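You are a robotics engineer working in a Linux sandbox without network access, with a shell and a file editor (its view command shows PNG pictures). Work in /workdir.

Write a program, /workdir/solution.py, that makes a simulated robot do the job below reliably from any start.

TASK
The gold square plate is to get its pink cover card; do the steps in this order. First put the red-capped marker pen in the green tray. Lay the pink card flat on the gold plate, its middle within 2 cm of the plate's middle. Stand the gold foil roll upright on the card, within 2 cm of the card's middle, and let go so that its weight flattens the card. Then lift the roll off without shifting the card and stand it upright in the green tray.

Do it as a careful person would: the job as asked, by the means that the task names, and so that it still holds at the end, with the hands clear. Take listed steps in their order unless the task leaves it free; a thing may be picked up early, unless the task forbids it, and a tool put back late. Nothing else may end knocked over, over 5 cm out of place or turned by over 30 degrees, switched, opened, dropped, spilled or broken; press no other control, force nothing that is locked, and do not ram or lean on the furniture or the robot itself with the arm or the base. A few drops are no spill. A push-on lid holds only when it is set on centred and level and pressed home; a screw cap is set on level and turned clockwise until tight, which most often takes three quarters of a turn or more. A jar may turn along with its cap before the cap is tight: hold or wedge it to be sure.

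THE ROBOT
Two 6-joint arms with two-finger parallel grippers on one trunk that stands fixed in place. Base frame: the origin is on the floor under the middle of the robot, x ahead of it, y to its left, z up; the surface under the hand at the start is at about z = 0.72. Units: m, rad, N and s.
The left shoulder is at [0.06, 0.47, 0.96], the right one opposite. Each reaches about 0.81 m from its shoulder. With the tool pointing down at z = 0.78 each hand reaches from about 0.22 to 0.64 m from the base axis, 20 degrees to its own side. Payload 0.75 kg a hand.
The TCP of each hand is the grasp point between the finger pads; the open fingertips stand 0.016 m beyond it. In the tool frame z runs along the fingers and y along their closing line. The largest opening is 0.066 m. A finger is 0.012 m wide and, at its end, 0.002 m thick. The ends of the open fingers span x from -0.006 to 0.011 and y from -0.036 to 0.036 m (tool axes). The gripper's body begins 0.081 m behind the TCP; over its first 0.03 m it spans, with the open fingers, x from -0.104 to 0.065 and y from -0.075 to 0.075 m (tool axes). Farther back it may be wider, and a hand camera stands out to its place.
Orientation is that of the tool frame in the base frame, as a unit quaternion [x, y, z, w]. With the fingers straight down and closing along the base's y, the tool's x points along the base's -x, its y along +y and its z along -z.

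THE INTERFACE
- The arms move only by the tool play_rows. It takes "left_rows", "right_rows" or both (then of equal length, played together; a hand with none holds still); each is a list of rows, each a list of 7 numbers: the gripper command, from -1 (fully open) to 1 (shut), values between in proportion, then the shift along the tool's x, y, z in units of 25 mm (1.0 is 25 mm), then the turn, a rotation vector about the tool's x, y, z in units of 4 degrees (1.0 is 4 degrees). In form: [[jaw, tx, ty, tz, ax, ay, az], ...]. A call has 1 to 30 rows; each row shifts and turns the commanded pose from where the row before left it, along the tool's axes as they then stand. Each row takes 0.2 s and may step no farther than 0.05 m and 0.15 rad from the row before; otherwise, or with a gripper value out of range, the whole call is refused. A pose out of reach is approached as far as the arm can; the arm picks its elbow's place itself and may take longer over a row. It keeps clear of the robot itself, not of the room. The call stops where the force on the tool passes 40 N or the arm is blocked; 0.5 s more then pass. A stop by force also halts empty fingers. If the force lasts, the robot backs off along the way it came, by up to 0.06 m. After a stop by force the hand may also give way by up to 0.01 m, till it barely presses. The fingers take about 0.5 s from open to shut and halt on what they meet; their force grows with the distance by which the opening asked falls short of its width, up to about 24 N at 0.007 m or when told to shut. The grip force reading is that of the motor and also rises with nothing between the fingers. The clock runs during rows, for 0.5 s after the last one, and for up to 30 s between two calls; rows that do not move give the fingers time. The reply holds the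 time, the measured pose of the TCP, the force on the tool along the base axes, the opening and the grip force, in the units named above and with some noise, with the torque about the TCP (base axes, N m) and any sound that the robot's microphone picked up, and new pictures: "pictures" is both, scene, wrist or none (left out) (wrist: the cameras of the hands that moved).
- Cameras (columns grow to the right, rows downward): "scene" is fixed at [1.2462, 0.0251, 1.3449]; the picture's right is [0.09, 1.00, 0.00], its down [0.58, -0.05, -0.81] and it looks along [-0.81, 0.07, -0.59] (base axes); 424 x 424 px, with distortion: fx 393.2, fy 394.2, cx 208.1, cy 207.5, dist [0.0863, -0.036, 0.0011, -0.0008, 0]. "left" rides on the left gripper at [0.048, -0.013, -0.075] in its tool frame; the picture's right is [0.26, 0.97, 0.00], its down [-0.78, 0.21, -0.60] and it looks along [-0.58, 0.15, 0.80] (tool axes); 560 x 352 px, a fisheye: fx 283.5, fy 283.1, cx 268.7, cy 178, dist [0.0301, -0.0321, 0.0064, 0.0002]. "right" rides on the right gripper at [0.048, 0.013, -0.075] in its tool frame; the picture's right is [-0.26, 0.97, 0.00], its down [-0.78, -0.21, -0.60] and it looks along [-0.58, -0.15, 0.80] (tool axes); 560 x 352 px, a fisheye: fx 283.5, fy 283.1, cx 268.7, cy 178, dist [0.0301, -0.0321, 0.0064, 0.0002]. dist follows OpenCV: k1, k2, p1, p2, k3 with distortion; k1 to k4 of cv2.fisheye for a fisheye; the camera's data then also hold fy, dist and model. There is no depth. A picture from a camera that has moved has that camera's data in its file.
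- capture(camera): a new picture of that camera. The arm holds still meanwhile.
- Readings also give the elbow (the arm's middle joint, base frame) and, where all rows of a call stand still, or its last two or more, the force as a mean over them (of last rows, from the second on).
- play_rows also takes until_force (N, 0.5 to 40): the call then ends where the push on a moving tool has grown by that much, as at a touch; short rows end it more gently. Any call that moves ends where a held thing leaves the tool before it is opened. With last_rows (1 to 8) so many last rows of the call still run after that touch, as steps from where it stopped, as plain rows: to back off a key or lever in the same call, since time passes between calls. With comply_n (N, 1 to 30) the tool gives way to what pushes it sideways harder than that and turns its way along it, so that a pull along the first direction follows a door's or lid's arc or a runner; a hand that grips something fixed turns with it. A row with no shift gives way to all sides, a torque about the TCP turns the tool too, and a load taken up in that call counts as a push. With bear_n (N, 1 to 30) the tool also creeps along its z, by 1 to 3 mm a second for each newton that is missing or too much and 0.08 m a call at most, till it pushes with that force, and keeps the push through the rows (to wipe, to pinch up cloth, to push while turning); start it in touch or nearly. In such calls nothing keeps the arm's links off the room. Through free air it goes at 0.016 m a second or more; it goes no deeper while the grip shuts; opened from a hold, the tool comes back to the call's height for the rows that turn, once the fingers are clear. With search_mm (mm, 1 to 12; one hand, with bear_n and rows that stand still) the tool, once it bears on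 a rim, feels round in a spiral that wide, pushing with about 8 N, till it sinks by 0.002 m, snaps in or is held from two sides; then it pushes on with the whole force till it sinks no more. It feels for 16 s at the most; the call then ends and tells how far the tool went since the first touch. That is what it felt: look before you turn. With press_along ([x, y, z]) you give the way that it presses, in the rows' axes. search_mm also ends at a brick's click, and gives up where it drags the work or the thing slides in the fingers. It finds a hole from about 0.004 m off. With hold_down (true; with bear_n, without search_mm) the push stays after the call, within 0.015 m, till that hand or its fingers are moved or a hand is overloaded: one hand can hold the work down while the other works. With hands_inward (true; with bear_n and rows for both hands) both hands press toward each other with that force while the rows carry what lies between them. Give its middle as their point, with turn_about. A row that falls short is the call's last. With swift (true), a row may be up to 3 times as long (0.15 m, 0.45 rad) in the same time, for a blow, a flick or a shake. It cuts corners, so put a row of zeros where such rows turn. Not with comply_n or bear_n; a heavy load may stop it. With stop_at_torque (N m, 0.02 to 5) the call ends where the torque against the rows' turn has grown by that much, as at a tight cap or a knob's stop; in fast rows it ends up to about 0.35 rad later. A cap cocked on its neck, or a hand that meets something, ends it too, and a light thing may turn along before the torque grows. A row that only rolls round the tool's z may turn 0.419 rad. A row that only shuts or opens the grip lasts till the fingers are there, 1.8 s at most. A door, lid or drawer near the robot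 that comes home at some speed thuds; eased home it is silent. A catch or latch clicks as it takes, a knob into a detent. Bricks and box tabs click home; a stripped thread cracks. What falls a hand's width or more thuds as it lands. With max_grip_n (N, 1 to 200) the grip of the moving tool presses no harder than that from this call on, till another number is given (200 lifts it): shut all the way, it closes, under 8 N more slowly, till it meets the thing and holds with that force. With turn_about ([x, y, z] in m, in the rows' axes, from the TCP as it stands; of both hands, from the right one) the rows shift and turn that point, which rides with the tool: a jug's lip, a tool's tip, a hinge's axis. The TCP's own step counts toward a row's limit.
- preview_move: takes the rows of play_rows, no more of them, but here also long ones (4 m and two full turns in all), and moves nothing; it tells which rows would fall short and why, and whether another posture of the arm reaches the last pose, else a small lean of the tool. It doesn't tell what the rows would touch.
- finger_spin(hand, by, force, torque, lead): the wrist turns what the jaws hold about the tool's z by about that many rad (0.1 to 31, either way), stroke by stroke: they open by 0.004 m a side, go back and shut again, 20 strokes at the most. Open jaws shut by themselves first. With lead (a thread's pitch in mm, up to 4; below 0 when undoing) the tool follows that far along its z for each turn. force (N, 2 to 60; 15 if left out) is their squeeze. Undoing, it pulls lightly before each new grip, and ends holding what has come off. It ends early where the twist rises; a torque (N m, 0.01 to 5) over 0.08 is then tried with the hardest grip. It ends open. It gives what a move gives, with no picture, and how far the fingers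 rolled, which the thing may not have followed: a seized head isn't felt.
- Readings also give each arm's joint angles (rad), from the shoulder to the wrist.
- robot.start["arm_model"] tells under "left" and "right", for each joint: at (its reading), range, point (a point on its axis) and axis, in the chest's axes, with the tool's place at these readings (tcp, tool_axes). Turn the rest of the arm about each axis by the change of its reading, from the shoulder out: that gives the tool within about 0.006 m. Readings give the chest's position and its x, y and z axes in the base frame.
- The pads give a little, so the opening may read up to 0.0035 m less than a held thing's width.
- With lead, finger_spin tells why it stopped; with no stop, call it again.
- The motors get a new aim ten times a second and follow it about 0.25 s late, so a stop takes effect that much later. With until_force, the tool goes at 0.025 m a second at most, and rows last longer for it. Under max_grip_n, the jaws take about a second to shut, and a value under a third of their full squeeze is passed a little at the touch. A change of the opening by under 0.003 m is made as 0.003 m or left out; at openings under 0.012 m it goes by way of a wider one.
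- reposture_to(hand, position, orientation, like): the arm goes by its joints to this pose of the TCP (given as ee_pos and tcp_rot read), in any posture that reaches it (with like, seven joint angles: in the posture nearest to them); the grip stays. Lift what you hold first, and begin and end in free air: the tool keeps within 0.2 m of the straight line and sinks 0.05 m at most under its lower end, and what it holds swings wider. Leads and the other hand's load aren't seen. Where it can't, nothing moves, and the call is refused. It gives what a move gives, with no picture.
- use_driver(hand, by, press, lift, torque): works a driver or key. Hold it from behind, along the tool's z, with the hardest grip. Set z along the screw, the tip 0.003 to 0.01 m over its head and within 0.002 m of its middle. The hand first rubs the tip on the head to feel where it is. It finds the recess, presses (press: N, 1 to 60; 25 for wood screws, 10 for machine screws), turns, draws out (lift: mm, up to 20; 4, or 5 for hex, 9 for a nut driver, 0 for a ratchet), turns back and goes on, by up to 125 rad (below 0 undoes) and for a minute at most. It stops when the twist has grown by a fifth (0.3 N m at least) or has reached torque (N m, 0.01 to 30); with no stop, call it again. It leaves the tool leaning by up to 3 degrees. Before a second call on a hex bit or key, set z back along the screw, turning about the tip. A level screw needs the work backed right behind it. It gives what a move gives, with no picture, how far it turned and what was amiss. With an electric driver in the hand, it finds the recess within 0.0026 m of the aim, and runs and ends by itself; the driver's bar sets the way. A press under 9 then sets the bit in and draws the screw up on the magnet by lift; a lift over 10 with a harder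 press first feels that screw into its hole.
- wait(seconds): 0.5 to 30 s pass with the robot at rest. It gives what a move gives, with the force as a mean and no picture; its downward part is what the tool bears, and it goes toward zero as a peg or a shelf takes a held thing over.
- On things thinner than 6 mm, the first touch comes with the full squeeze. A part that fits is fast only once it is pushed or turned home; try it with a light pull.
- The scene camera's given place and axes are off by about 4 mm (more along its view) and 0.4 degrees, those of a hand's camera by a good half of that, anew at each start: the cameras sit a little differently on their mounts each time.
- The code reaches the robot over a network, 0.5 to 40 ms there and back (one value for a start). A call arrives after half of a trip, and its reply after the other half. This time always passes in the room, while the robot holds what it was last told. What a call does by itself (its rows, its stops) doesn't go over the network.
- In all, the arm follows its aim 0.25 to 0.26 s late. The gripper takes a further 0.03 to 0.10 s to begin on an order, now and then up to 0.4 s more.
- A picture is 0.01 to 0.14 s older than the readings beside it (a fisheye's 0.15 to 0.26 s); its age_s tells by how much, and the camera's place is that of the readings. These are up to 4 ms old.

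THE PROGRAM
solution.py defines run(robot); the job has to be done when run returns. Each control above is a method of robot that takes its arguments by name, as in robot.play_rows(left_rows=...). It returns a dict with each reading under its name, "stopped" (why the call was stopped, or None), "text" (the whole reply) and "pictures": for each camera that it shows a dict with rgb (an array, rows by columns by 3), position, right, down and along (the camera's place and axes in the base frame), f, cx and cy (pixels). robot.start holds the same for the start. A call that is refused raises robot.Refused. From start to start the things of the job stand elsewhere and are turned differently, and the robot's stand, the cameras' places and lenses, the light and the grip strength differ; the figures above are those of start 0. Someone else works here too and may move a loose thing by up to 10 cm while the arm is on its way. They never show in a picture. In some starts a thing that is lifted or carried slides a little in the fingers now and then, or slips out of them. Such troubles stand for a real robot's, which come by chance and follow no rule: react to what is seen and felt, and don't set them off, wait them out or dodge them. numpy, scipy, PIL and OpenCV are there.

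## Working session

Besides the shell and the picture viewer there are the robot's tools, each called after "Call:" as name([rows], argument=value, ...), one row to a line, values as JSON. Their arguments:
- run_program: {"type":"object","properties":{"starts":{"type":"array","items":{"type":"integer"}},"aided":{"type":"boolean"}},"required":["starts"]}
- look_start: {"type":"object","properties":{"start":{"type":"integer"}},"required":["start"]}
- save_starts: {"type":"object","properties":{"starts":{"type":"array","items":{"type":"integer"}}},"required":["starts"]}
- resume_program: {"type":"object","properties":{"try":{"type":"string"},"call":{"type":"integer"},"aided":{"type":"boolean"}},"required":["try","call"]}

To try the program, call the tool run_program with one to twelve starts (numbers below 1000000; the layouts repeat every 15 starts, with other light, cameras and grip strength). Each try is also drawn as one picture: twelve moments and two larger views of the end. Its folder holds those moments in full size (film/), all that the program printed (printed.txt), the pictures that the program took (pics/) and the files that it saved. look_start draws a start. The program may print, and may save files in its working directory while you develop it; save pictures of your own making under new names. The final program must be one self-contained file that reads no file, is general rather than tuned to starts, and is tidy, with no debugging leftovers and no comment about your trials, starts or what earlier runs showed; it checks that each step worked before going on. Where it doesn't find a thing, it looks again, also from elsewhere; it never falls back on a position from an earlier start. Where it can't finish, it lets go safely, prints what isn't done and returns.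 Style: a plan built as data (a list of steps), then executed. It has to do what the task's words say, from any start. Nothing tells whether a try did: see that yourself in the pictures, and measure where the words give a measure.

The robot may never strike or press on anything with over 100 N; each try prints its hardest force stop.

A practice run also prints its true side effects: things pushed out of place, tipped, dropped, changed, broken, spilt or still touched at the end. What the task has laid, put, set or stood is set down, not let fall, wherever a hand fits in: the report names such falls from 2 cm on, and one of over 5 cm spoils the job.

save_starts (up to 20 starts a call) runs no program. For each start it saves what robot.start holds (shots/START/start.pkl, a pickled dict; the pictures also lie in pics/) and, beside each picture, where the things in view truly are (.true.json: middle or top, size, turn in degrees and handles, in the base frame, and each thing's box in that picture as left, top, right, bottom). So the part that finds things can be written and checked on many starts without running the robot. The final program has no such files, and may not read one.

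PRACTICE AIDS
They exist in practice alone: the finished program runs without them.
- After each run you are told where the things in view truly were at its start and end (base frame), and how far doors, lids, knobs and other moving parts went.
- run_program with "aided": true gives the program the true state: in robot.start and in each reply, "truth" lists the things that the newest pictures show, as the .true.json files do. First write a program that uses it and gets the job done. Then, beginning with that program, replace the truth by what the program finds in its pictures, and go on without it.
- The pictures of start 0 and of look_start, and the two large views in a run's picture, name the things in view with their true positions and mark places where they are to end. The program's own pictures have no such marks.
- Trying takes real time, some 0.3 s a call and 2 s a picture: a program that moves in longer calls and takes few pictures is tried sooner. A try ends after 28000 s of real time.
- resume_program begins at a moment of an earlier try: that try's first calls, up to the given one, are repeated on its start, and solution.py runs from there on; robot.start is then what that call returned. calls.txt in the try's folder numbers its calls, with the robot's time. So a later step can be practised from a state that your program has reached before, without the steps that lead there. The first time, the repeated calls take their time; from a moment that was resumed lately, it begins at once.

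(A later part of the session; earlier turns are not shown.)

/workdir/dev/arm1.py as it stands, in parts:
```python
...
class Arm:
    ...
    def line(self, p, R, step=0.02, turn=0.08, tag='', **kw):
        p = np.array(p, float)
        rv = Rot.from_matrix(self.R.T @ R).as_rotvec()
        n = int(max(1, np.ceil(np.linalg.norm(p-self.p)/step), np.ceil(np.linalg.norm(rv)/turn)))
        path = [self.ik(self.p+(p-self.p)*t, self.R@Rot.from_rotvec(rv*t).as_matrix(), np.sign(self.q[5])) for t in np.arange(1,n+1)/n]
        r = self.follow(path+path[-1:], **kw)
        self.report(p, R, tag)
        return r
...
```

```bash
cd /workdir; cat > dev/col.py <<'E'
import pickle, json, numpy as np, cv2
from scipy.spatial.transform import Rotation as Rot
np.set_printoptions(linewidth=200, suppress=True, precision=2)
def proj(pic,P):
    A=np.array([pic['right'],pic['down'],pic['along']]); X=(P-pic['position'])@A.T
    x,y=X[:,0]/X[:,2],X[:,1]/X[:,2]; k=pic['dist']; r2=x*x+y*y; d=1+k[0]*r2+k[1]*r2*r2
    return np.c_[pic['f']*(d*x+2*k[2]*x*y+k[3]*(r2+2*x*x))+pic['cx'],pic['fy']*(d*y+k[2]*(r2+2*y*y)+2*k[3]*x*y)+pic['cy']]
S={}
mounts=[]
for s in range(60):
    st=pickle.load(open(f'shots/{s}/start.pkl','rb')); pic=st['pictures']['scene']
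    T=json.load(open(f'shots/{s}/pics/000_scene.true.json'))['things']
    im=cv2.GaussianBlur(pic['rgb'].astype(np.float32),(0,0),0.7)
    g=np.stack(np.meshgrid(np.linspace(0.42,0.8,30),np.linspace(-0.3,0.5,30),[0.72]),-1).reshape(-1,3)
    uv=proj(pic,g).round().astype(int); ok=(uv>=0).all(1)&(uv<424).all(1); uv=uv[ok]
    c=im[uv[:,1],uv[:,0]]; grey=np.median(c,0)
    wb=im/grey
    hsv=cv2.cvtColor(wb,cv2.COLOR_RGB2HSV)
    S.setdefault('grey',[]).append(grey[None])
    S.setdefault('table',[]).append(hsv[uv[:,1],uv[:,0]])
    for t in T:
        a=np.radians(t['yaw']); d=np.array([np.cos(a),np.sin(a),0]); n=np.array([-d[1],d[0],0]); c=np.array(t['centre'])
        L={t['name']:[c+d*i+n*j for i in (-.01,0,.01) for j in (-.01,0,.01)]}
        if t['name']=='foil roll':
            v=pic['position']-c; v[2]=0; v/=np.linalg.norm(v); L={'roll':[c+v*0.028+[0,0,-0.025]]}
        if t['name']=='marker pen': L={'pen+':[c+d*0.045],'pen-':[c-d*0.04]}
        for k,P in L.items():
            uv=proj(pic,np.array(P)).round().astype(int); S.setdefault(k,[]).append(hsv[uv[:,1],uv[:,0]])
    for side in ('left','right'):
        R=Rot.from_quat(st[side+'_tcp_rot']).as_matrix(); p=st['pictures'][side]
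        mounts.append([*(R.T@(p['position']-st[side+'_ee_pos'])*1000),*(R.T@p['along']),*(R.T@p['right']),p['f'],p['cx'],p['cy'],*p['rgb'].shape[:2]])
    if s<12: print(pic['f'],pic['cx'],pic['cy'],pic['dist'],pic['rgb'].shape)
for k,v in S.items():
    v=np.concatenate(v)
    if k in('pen+','pen-'): v[:,0]=(v[:,0]+180)%360-180
    print(k, *[np.percentile(v[:,i],[2,10,50,90,98]) for i in range(3)])
print(np.array(mounts[:12]))
E
python3 dev/col.py
python3 - <<'E'
import pickle, cv2, numpy as np
from PIL import Image
D=pickle.load(open('/workdir/runs/006_start1/log.pkl','rb'))
t=[]
for i in (23,13):
    im=D['log'][i-1]['reply']['pictures']['left']['rgb']
    im=(255*(im/255.)**0.6).astype(np.uint8)
    im=cv2.resize(im,None,fx=2.5,fy=2.5,interpolation=cv2.INTER_CUBIC)
    for x in range(0,560,40): cv2.line(im,(int(x*2.5),0),(int(x*2.5),12),(255,255,0)); cv2.putText(im,str(x),(int(x*2.5),24),0,0.4,(255,255,0))
    t.append(im)
Image.fromarray(np.vstack(t)).save('/workdir/pics/m_a.png')
E
```

```text
393.2 208.1 207.5 [ 0.09 -0.04  0.   -0.    0.  ] (424, 424, 3)
543.2 208.1 207.5 [ 0.09 -0.04  0.   -0.    0.  ] (424, 424, 3)
415.4 208.1 207.5 [ 0.09 -0.04  0.   -0.    0.  ] (424, 424, 3)
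566.5 208.1 207.5 [ 0.09 -0.04  0.   -0.    0.  ] (424, 424, 3)
459.8 208.1 207.5 [ 0.09 -0.04  0.   -0.    0.  ] (424, 424, 3)
501.3 208.1 207.5 [ 0.09 -0.04  0.   -0.    0.  ] (424, 424, 3)
426.4 208.1 207.5 [ 0.09 -0.04  0.   -0.    0.  ] (424, 424, 3)
400.7 208.1 207.5 [ 0.09 -0.04  0.   -0.    0.  ] (424, 424, 3)
391.2 208.1 207.5 [ 0.09 -0.04  0.   -0.    0.  ] (424, 424, 3)
565.7 208.1 207.5 [ 0.09 -0.04  0.   -0.    0.  ] (424, 424, 3)
381.9 208.1 207.5 [ 0.09 -0.04  0.   -0.    0.  ] (424, 424, 3)
425.0 208.1 207.5 [ 0.09 -0.04  0.   -0.    0.  ] (424, 424, 3)
grey [ 64.11  72.11  80.87  98.34 104.85] [ 63.88  69.33  77.76  95.72 103.01] [57.32 61.24 69.96 84.71 93.92]
table [ 25.37 143.51 287.27 327.57 345.94] [0.01 0.02 0.04 0.52 0.59] [0.62 0.83 1.03 1.27 2.15]
pen+ [-8.25 -6.16 -1.81 -0.52  0.2 ] [0.21 0.47 0.62 0.68 0.71] [0.76 1.23 1.7  2.12 2.49]
pen- [-139.45 -135.95 -119.91  -95.22  -62.61] [0.04 0.06 0.09 0.12 0.15] [0.69 1.47 2.43 3.01 3.47]
tray [142.21 143.29 145.31 146.95 148.26] [0.45 0.48 0.53 0.56 0.57] [0.95 1.05 1.18 1.28 1.33]
lot card [321.21 323.26 325.62 328.51 330.32] [0.32 0.33 0.35 0.37 0.38] [1.44 1.76 2.14 2.3  2.34]
blanking plate [ 29.78  34.32  37.43  40.15 327.32] [0.21 0.32 0.44 0.46 0.47] [1.53 1.66 1.9  2.08 2.25]
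roll [33.15 38.78 40.98 42.7  43.03] [0.28 0.69 0.8  0.84 0.87] [0.54 0.62 0.72 0.86 0.9 ]
dusty plate [221.16 225.42 232.94 244.49 253.7 ] [0.09 0.12 0.14 0.16 0.17] [0.87 1.15 1.24 1.3  1.31]
[[ 47.26 -12.95 -73.42  -0.58   0.15   0.8    0.25   0.97   0.   283.5  268.7  178.   352.   560.  ]
 [ 48.18  12.25 -75.54  -0.58  -0.15   0.8   -0.26   0.97   0.   283.5  268.7  178.   352.   560.  ]
 [ 47.06 -13.15 -73.52  -0.58   0.15   0.8    0.26   0.97   0.   283.5  268.7  178.   352.   560.  ]
 [ 47.95  12.3  -75.27  -0.58  -0.15   0.8   -0.26   0.97   0.   283.5  268.7  178.   352.   560.  ]
 [ 47.34 -13.01 -73.54  -0.58   0.15   0.8    0.26   0.97  -0.   283.5  268.7  178.   352.   560.  ]
 [ 48.05  12.25 -75.34  -0.58  -0.15   0.8   -0.25   0.97   0.   283.5  268.7  178.   352.   560.  ]
 [ 47.41 -13.06 -73.35  -0.58   0.15   0.8    0.26   0.97   0.   283.5  268.7  178.   352.   560.  ]
 [ 48.03  12.39 -75.48  -0.58  -0.15   0.8   -0.26   0.97   0.   283.5  268.7  178.   352.   560.  ]
 [ 47.32 -13.3  -73.63  -0.58   0.15   0.8    0.26   0.97  -0.   283.5  268.7  178.   352.   560.  ]
 [ 48.05  12.24 -75.49  -0.58  -0.15   0.8   -0.26   0.97  -0.   283.5  268.7  178.   352.   560.  ]
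 [ 47.41 -12.9  -73.58  -0.58   0.15   0.8    0.26   0.97  -0.   283.5  268.7  178.   352.   560.  ]
 [ 48.18  12.35 -75.59  -0.58  -0.15   0.8   -0.25   0.97  -0.   283.5  268.7  178.   352.   560.  ]]
```

View /workdir/pics/m_a.png

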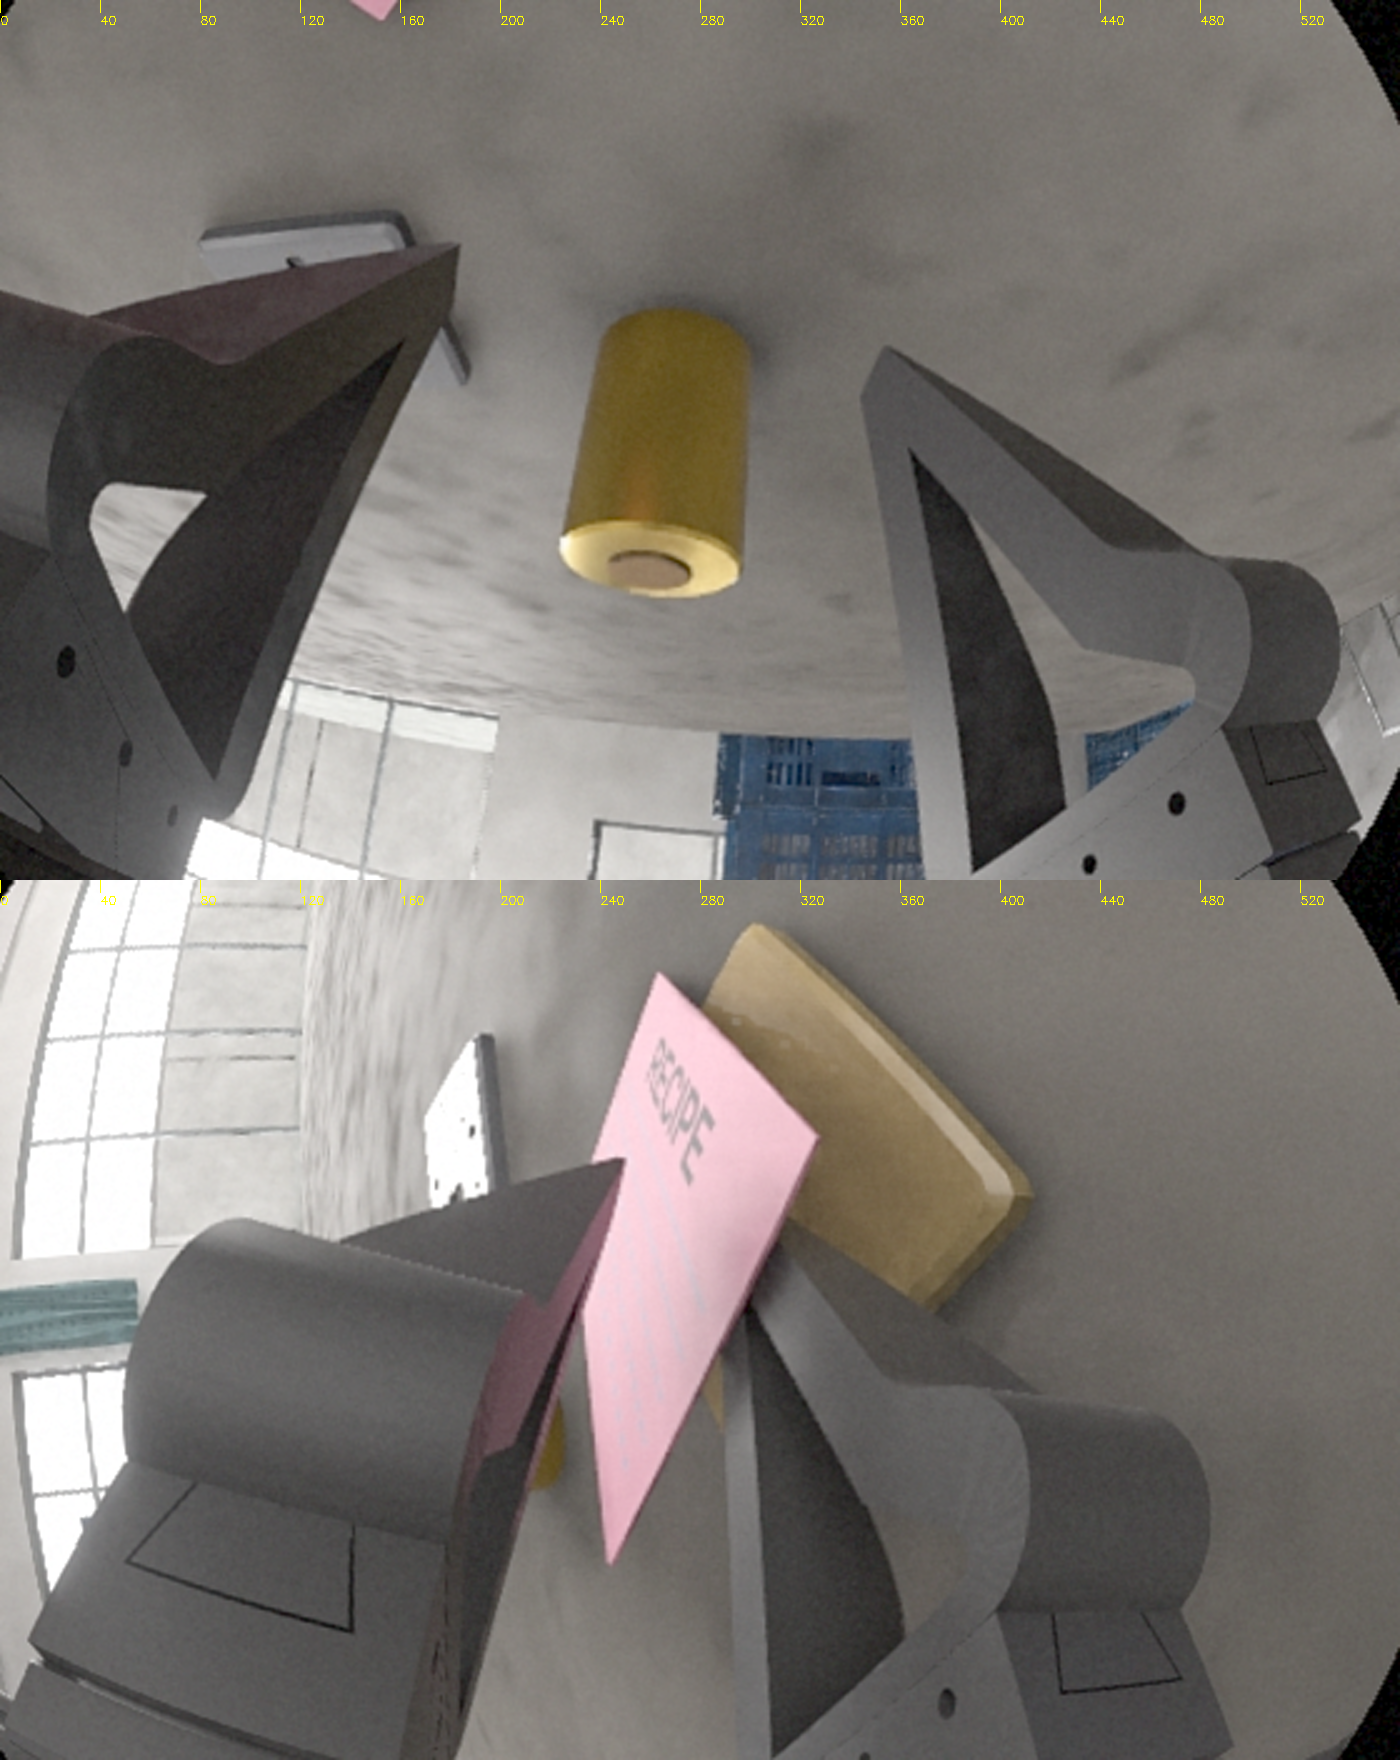

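```bash
cd /workdir; cat > dev/fing.py <<'E'
import pickle, numpy as np, cv2
from scipy.spatial.transform import Rotation as Rot
from PIL import Image
np.set_printoptions(linewidth=200, suppress=True, precision=1)
D=pickle.load(open('runs/006_start1/log.pkl','rb'))
r=D['log'][22]['reply']; pic=r['pictures']['left']
R=Rot.from_quat(r['left_tcp_rot']).as_matrix(); c=R.T@(pic['position']-r['left_ee_pos']); A=R.T@np.array([pic['right'],pic['down'],pic['along']]).T
K=np.array([[pic['f'],0,pic['cx']],[0,pic['fy'],pic['cy']],[0,0,1]])
def bp(uv,y):
    n=cv2.fisheye.undistortPoints(np.array([[uv]],float)/2.5-0.3,K,np.array(pic['dist']))[0,0]
    d=A@[*n,1]; return (c+d*(y-c[1])/d[1])*1000
for name,y,pts in (('L',-0.033,[(458,243),(452,300),(350,545),(240,800),(403,342),(215,778),(225,362),(150,337),(50,480),(50,550)]),('R',0.033,[(885,347),(862,400),(895,640),(925,878),(912,452),(972,870),(1110,547),(1200,555),(1250,650),(1220,728)])):
    print(name); 
    for p in pts: print('  ',p,bp(p,y))
# mean gradient image over starts
t=[]
for side in ('left','right'):
    acc=0
    for s in range(60):
        g=cv2.cvtColor(pickle.load(open(f'shots/{s}/start.pkl','rb'))['pictures'][side]['rgb'],cv2.COLOR_RGB2GRAY).astype(np.float32)
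        acc=acc+g/np.median(g)
    t.append(np.clip(acc/60*130,0,255).astype(np.uint8))
Image.fromarray(np.hstack(t)).resize((1680,528)).save('pics/m_a.png')
E
python3 dev/fing.py
```

```text
L
   (458, 243) [  9.  -33.   15.4]
   (452, 300) [ -0.  -33.   15.9]
   (350, 545) [ -8.5 -33.  -24.9]
   (240, 800) [ -6.7 -33.  -55.2]
   (403, 342) [  5.8 -33.   -7.1]
   (215, 778) [ -0.4 -33.  -56.3]
   (225, 362) [ 24.9 -33.  -43.2]
   (150, 337) [ 30.1 -33.  -49.6]
   (50, 480) [ 28.6 -33.  -58.1]
   (50, 550) [ 26.  -33.  -59.5]
R
   (885, 347) [ 5.  33.  23.8]
   (862, 400) [-5.  33.  23.1]
   (895, 640) [-15.   33.  -18.8]
   (925, 878) [-19.8  33.  -49.6]
   (912, 452) [ 0.8 33.   1.3]
   (972, 870) [-11.3  33.  -52.1]
   (1110, 547) [ 19.5  33.  -36.1]
   (1200, 555) [ 26.3  33.  -44. ]
   (1250, 650) [ 25.8  33.  -52.9]
   (1220, 728) [ 20.7  33.  -55.8]
```

View /workdir/pics/m_a.png

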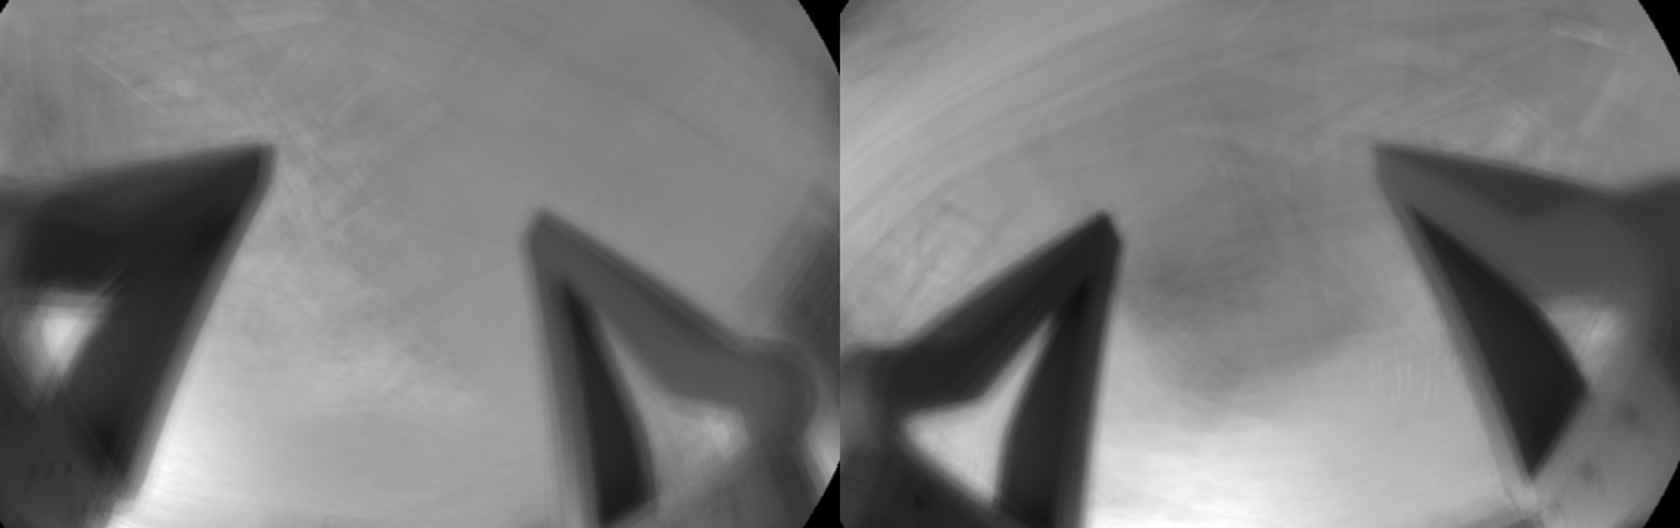

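```bash
cd /workdir; cat > dev/fing2.py <<'E'
import pickle, numpy as np, cv2
from scipy.spatial.transform import Rotation as Rot
from scipy.optimize import least_squares
np.set_printoptions(linewidth=200, suppress=True, precision=2)
D=pickle.load(open('runs/006_start1/log.pkl','rb'))
r=D['log'][22]['reply']; pic=r['pictures']['left']
R=Rot.from_quat(r['left_tcp_rot']).as_matrix(); c=R.T@(pic['position']-r['left_ee_pos']); A=R.T@np.array([pic['right'],pic['down'],pic['along']]).T
K=np.array([[pic['f'],0,pic['cx']],[0,pic['fy'],pic['cy']],[0,0,1]])
def ray(uv):
    n=cv2.fisheye.undistortPoints(np.array([[uv]],float),K,np.array(pic['dist']))[0,0]; d=A@[*n,1]; return d/np.linalg.norm(d)
d=ray((273,118)); print('apex at z=.016', (c+d*(0.016-c[2])/d[2])*1000)
from PIL import Image
im=D['log'][25]['reply']['pictures']['left']['rgb']; im=(255*(im/255.)**0.5).astype(np.uint8)
Image.fromarray(cv2.resize(im,None,fx=2.5,fy=2.5,interpolation=cv2.INTER_CUBIC)).save('pics/m_a.png')
M=np.array([1,-1,1])
def tri(a,b,t):
    c1=c+t; c2=c1*M; d1=ray(np.array(a)/2.5-.3); d2=ray(np.array(b)/2.5-.3)*M
    s=np.linalg.lstsq(np.c_[d1,-d2],c2-c1,rcond=None)[0]; return (c1+s[0]*d1)*1000,(c1+s[0]*d1-c2-s[1]*d2)*1000
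for ty in (0,-0.001,-0.002):
  print(ty)
  for n,a,b in (('tip near',(458,243),(885,347)),('tip far',(452,300),(862,400)),('hole tip',(403,342),(912,452)),('hole base',(215,778),(972,872)),('dip',(225,362),(1110,547)),('hole kink',(207,493),(1086,648)),('screw',(66,661),(1177,803)),('screw2',(125,754),(1090,864)),('knuckle',(50,550),(1222,727))):
    print('  ',n,*tri(a,b,np.array([0,ty,0])))
E
python3 dev/fing2.py
```

```text
apex at z=.016 [ 8.21 -1.38 16.  ]
0
   tip near [  2.06 -36.6   31.48] [ 0.33 -0.    0.14]
   tip far [ -7.58 -36.17  30.13] [ 0.99 -0.05  0.51]
   hole tip [ -4.26 -37.83   9.01] [-0.23 -0.   -0.15]
   hole base [-23.8  -42.73 -47.99] [-0.05 -0.   -0.15]
   dip [ 13.47 -43.07 -27.88] [ 0.03 -0.    0.03]
   hole kink [  5.3  -42.03 -35.26] [-0.12 -0.   -0.13]
   screw [  7.16 -43.53 -55.18] [-0.1  -0.   -0.22]
   screw2 [ -5.28 -43.21 -55.43] [-0.11 -0.   -0.34]
   knuckle [ 14.69 -43.61 -52.03] [-0.15 -0.   -0.23]
-0.001
   tip near [ -1.38 -39.39  39.46] [ 0.35 -0.01  0.15]
   tip far [-11.75 -38.92  38.  ] [ 1.06 -0.05  0.55]
   hole tip [ -8.19 -40.71  15.28] [-0.25 -0.   -0.16]
   hole base [-29.21 -45.98 -46.06] [-0.06 -0.   -0.16]
   dip [ 10.89 -46.35 -24.42] [ 0.04 -0.    0.03]
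   hole kink [  2.1  -45.22 -32.36] [-0.13 -0.   -0.14]
   screw [  4.1  -46.84 -53.8 ] [-0.11 -0.   -0.24]
   screw2 [ -9.29 -46.5  -54.06] [-0.12 -0.01 -0.37]
   knuckle [ 12.2  -46.93 -50.41] [-0.16 -0.   -0.24]
-0.002
   tip near [ -4.82 -42.17  47.44] [ 0.38 -0.01  0.16]
   tip far [-15.93 -41.68  45.88] [ 1.14 -0.05  0.59]
   hole tip [-12.11 -43.59  21.55] [-0.27 -0.   -0.17]
   hole base [-34.62 -49.23 -44.13] [-0.06 -0.   -0.17]
   dip [  8.31 -49.62 -20.96] [ 0.04 -0.    0.03]
   hole kink [ -1.1  -48.42 -29.46] [-0.14 -0.   -0.15]
   screw [  1.04 -50.15 -52.41] [-0.11 -0.   -0.25]
   screw2 [-13.29 -49.79 -52.7 ] [-0.13 -0.01 -0.39]
   knuckle [  9.72 -50.25 -48.78] [-0.17 -0.   -0.26]
```

View /workdir/pics/m_a.png

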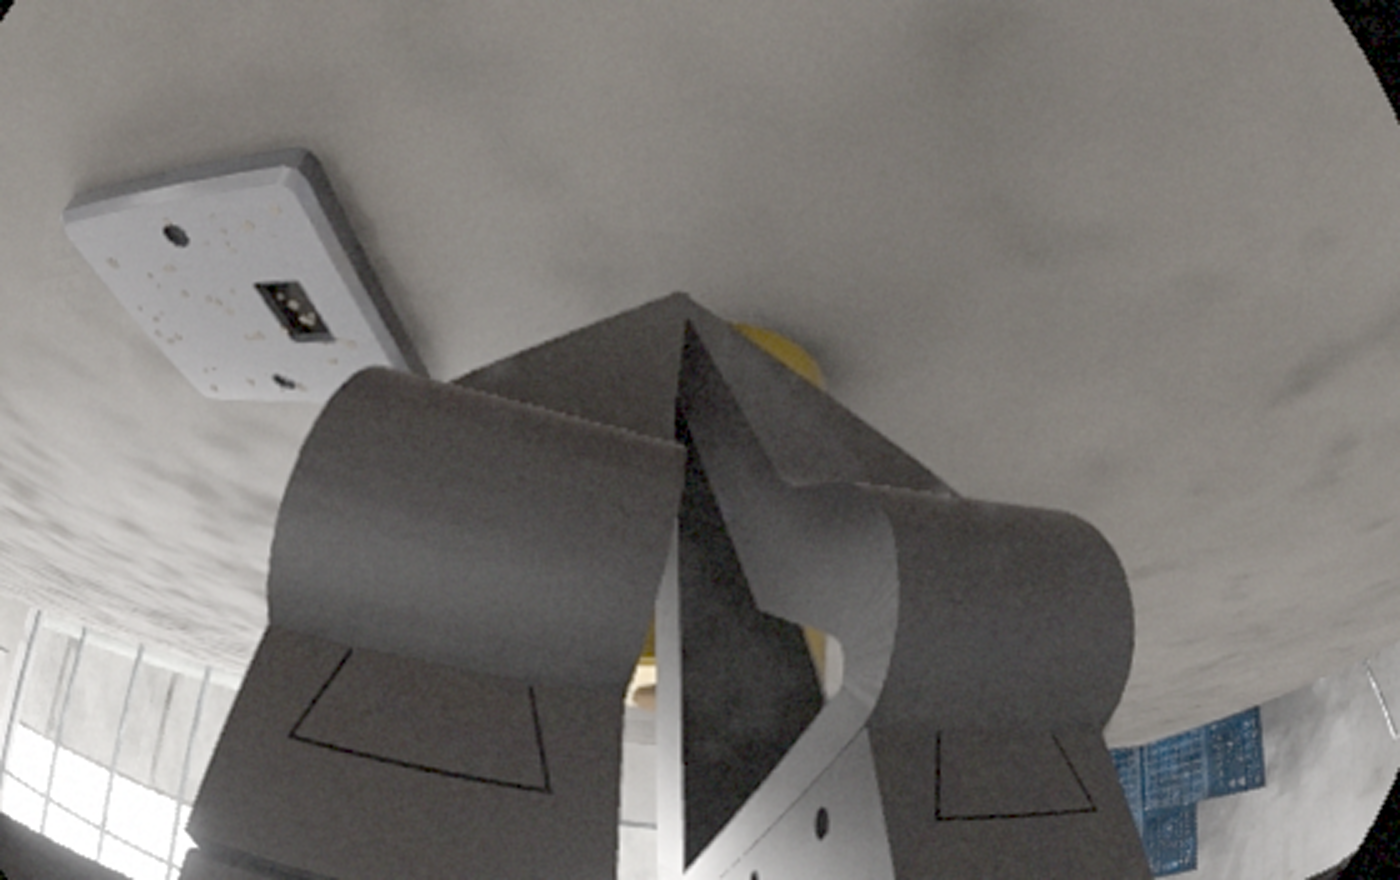

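```bash
cd /workdir; cat >> dev/fing2.py <<'E'
t=np.array([0,0.00135,0]); c1=c+t; c2=c1*M
def edge(a0,a1,b0,b1):
    n=np.cross(ray(np.array(a0)/2.5-.3),ray(np.array(a1)/2.5-.3))*M
    out=[]
    for b in (b0,b1):
        d=ray(np.array(b)/2.5-.3); s=n@(c2-c1)/(n@d); out.append((c1+s*d)*1000)
    return np.array(out).round(1).tolist()
print('far', edge((452,300),(240,800),(862,400),(925,878)))
print('outer', edge((445,243),(90,316),(893,349),(1200,553)))
for n,a,b in (('tip near',(458,243),(885,347)),('tip far',(452,300),(862,400)),('hole tip',(403,342),(912,452)),('hole base',(215,778),(972,872)),('dip',(225,362),(1110,547)),('hole kink',(207,493),(1086,648)),('knuckle top',(150,337),(1195,558)),('knuckle mid',(48,500),(1251,650)),('knuckle',(50,550),(1222,727))):
    print('  ',n,tri(a,b,t)[0])
def bpz(uv,z):
    d=ray(np.array(uv)/2.5-.3); return (c1+d*(z-c1[2])/d[2])*1000
print('outer knuckle', bpz((1285,565),-0.043), bpz((1340,650),-0.051), bpz((1316,720),-0.054), bpz((1360,820),-0.062))
E
python3 dev/fing2.py | tail -12
```

```text
far [[-3.6, 33.1, 20.4], [-26.4, 38.9, -47.3]]
outer [[6.0, 34.8, 21.7], [17.2, 54.7, -30.8]]
   tip near [  6.71 -32.84  20.71]
   tip far [ -1.94 -32.46  19.49]
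   hole tip [  1.03 -33.95   0.55]
   hole base [-16.5  -38.34 -50.6 ]
   dip [ 16.94 -38.64 -32.56]
   hole kink [  9.61 -37.71 -39.18]
   knuckle top [ 23.62 -39.15 -40.65]
   knuckle mid [ 23.51 -36.2  -55.14]
   knuckle [ 18.04 -39.13 -54.23]
outer knuckle [ 26.48  49.02 -43.  ] [ 24.43  55.1  -51.  ] [ 17.98  57.06 -54.  ] [  5.35  85.95 -62.  ]
```

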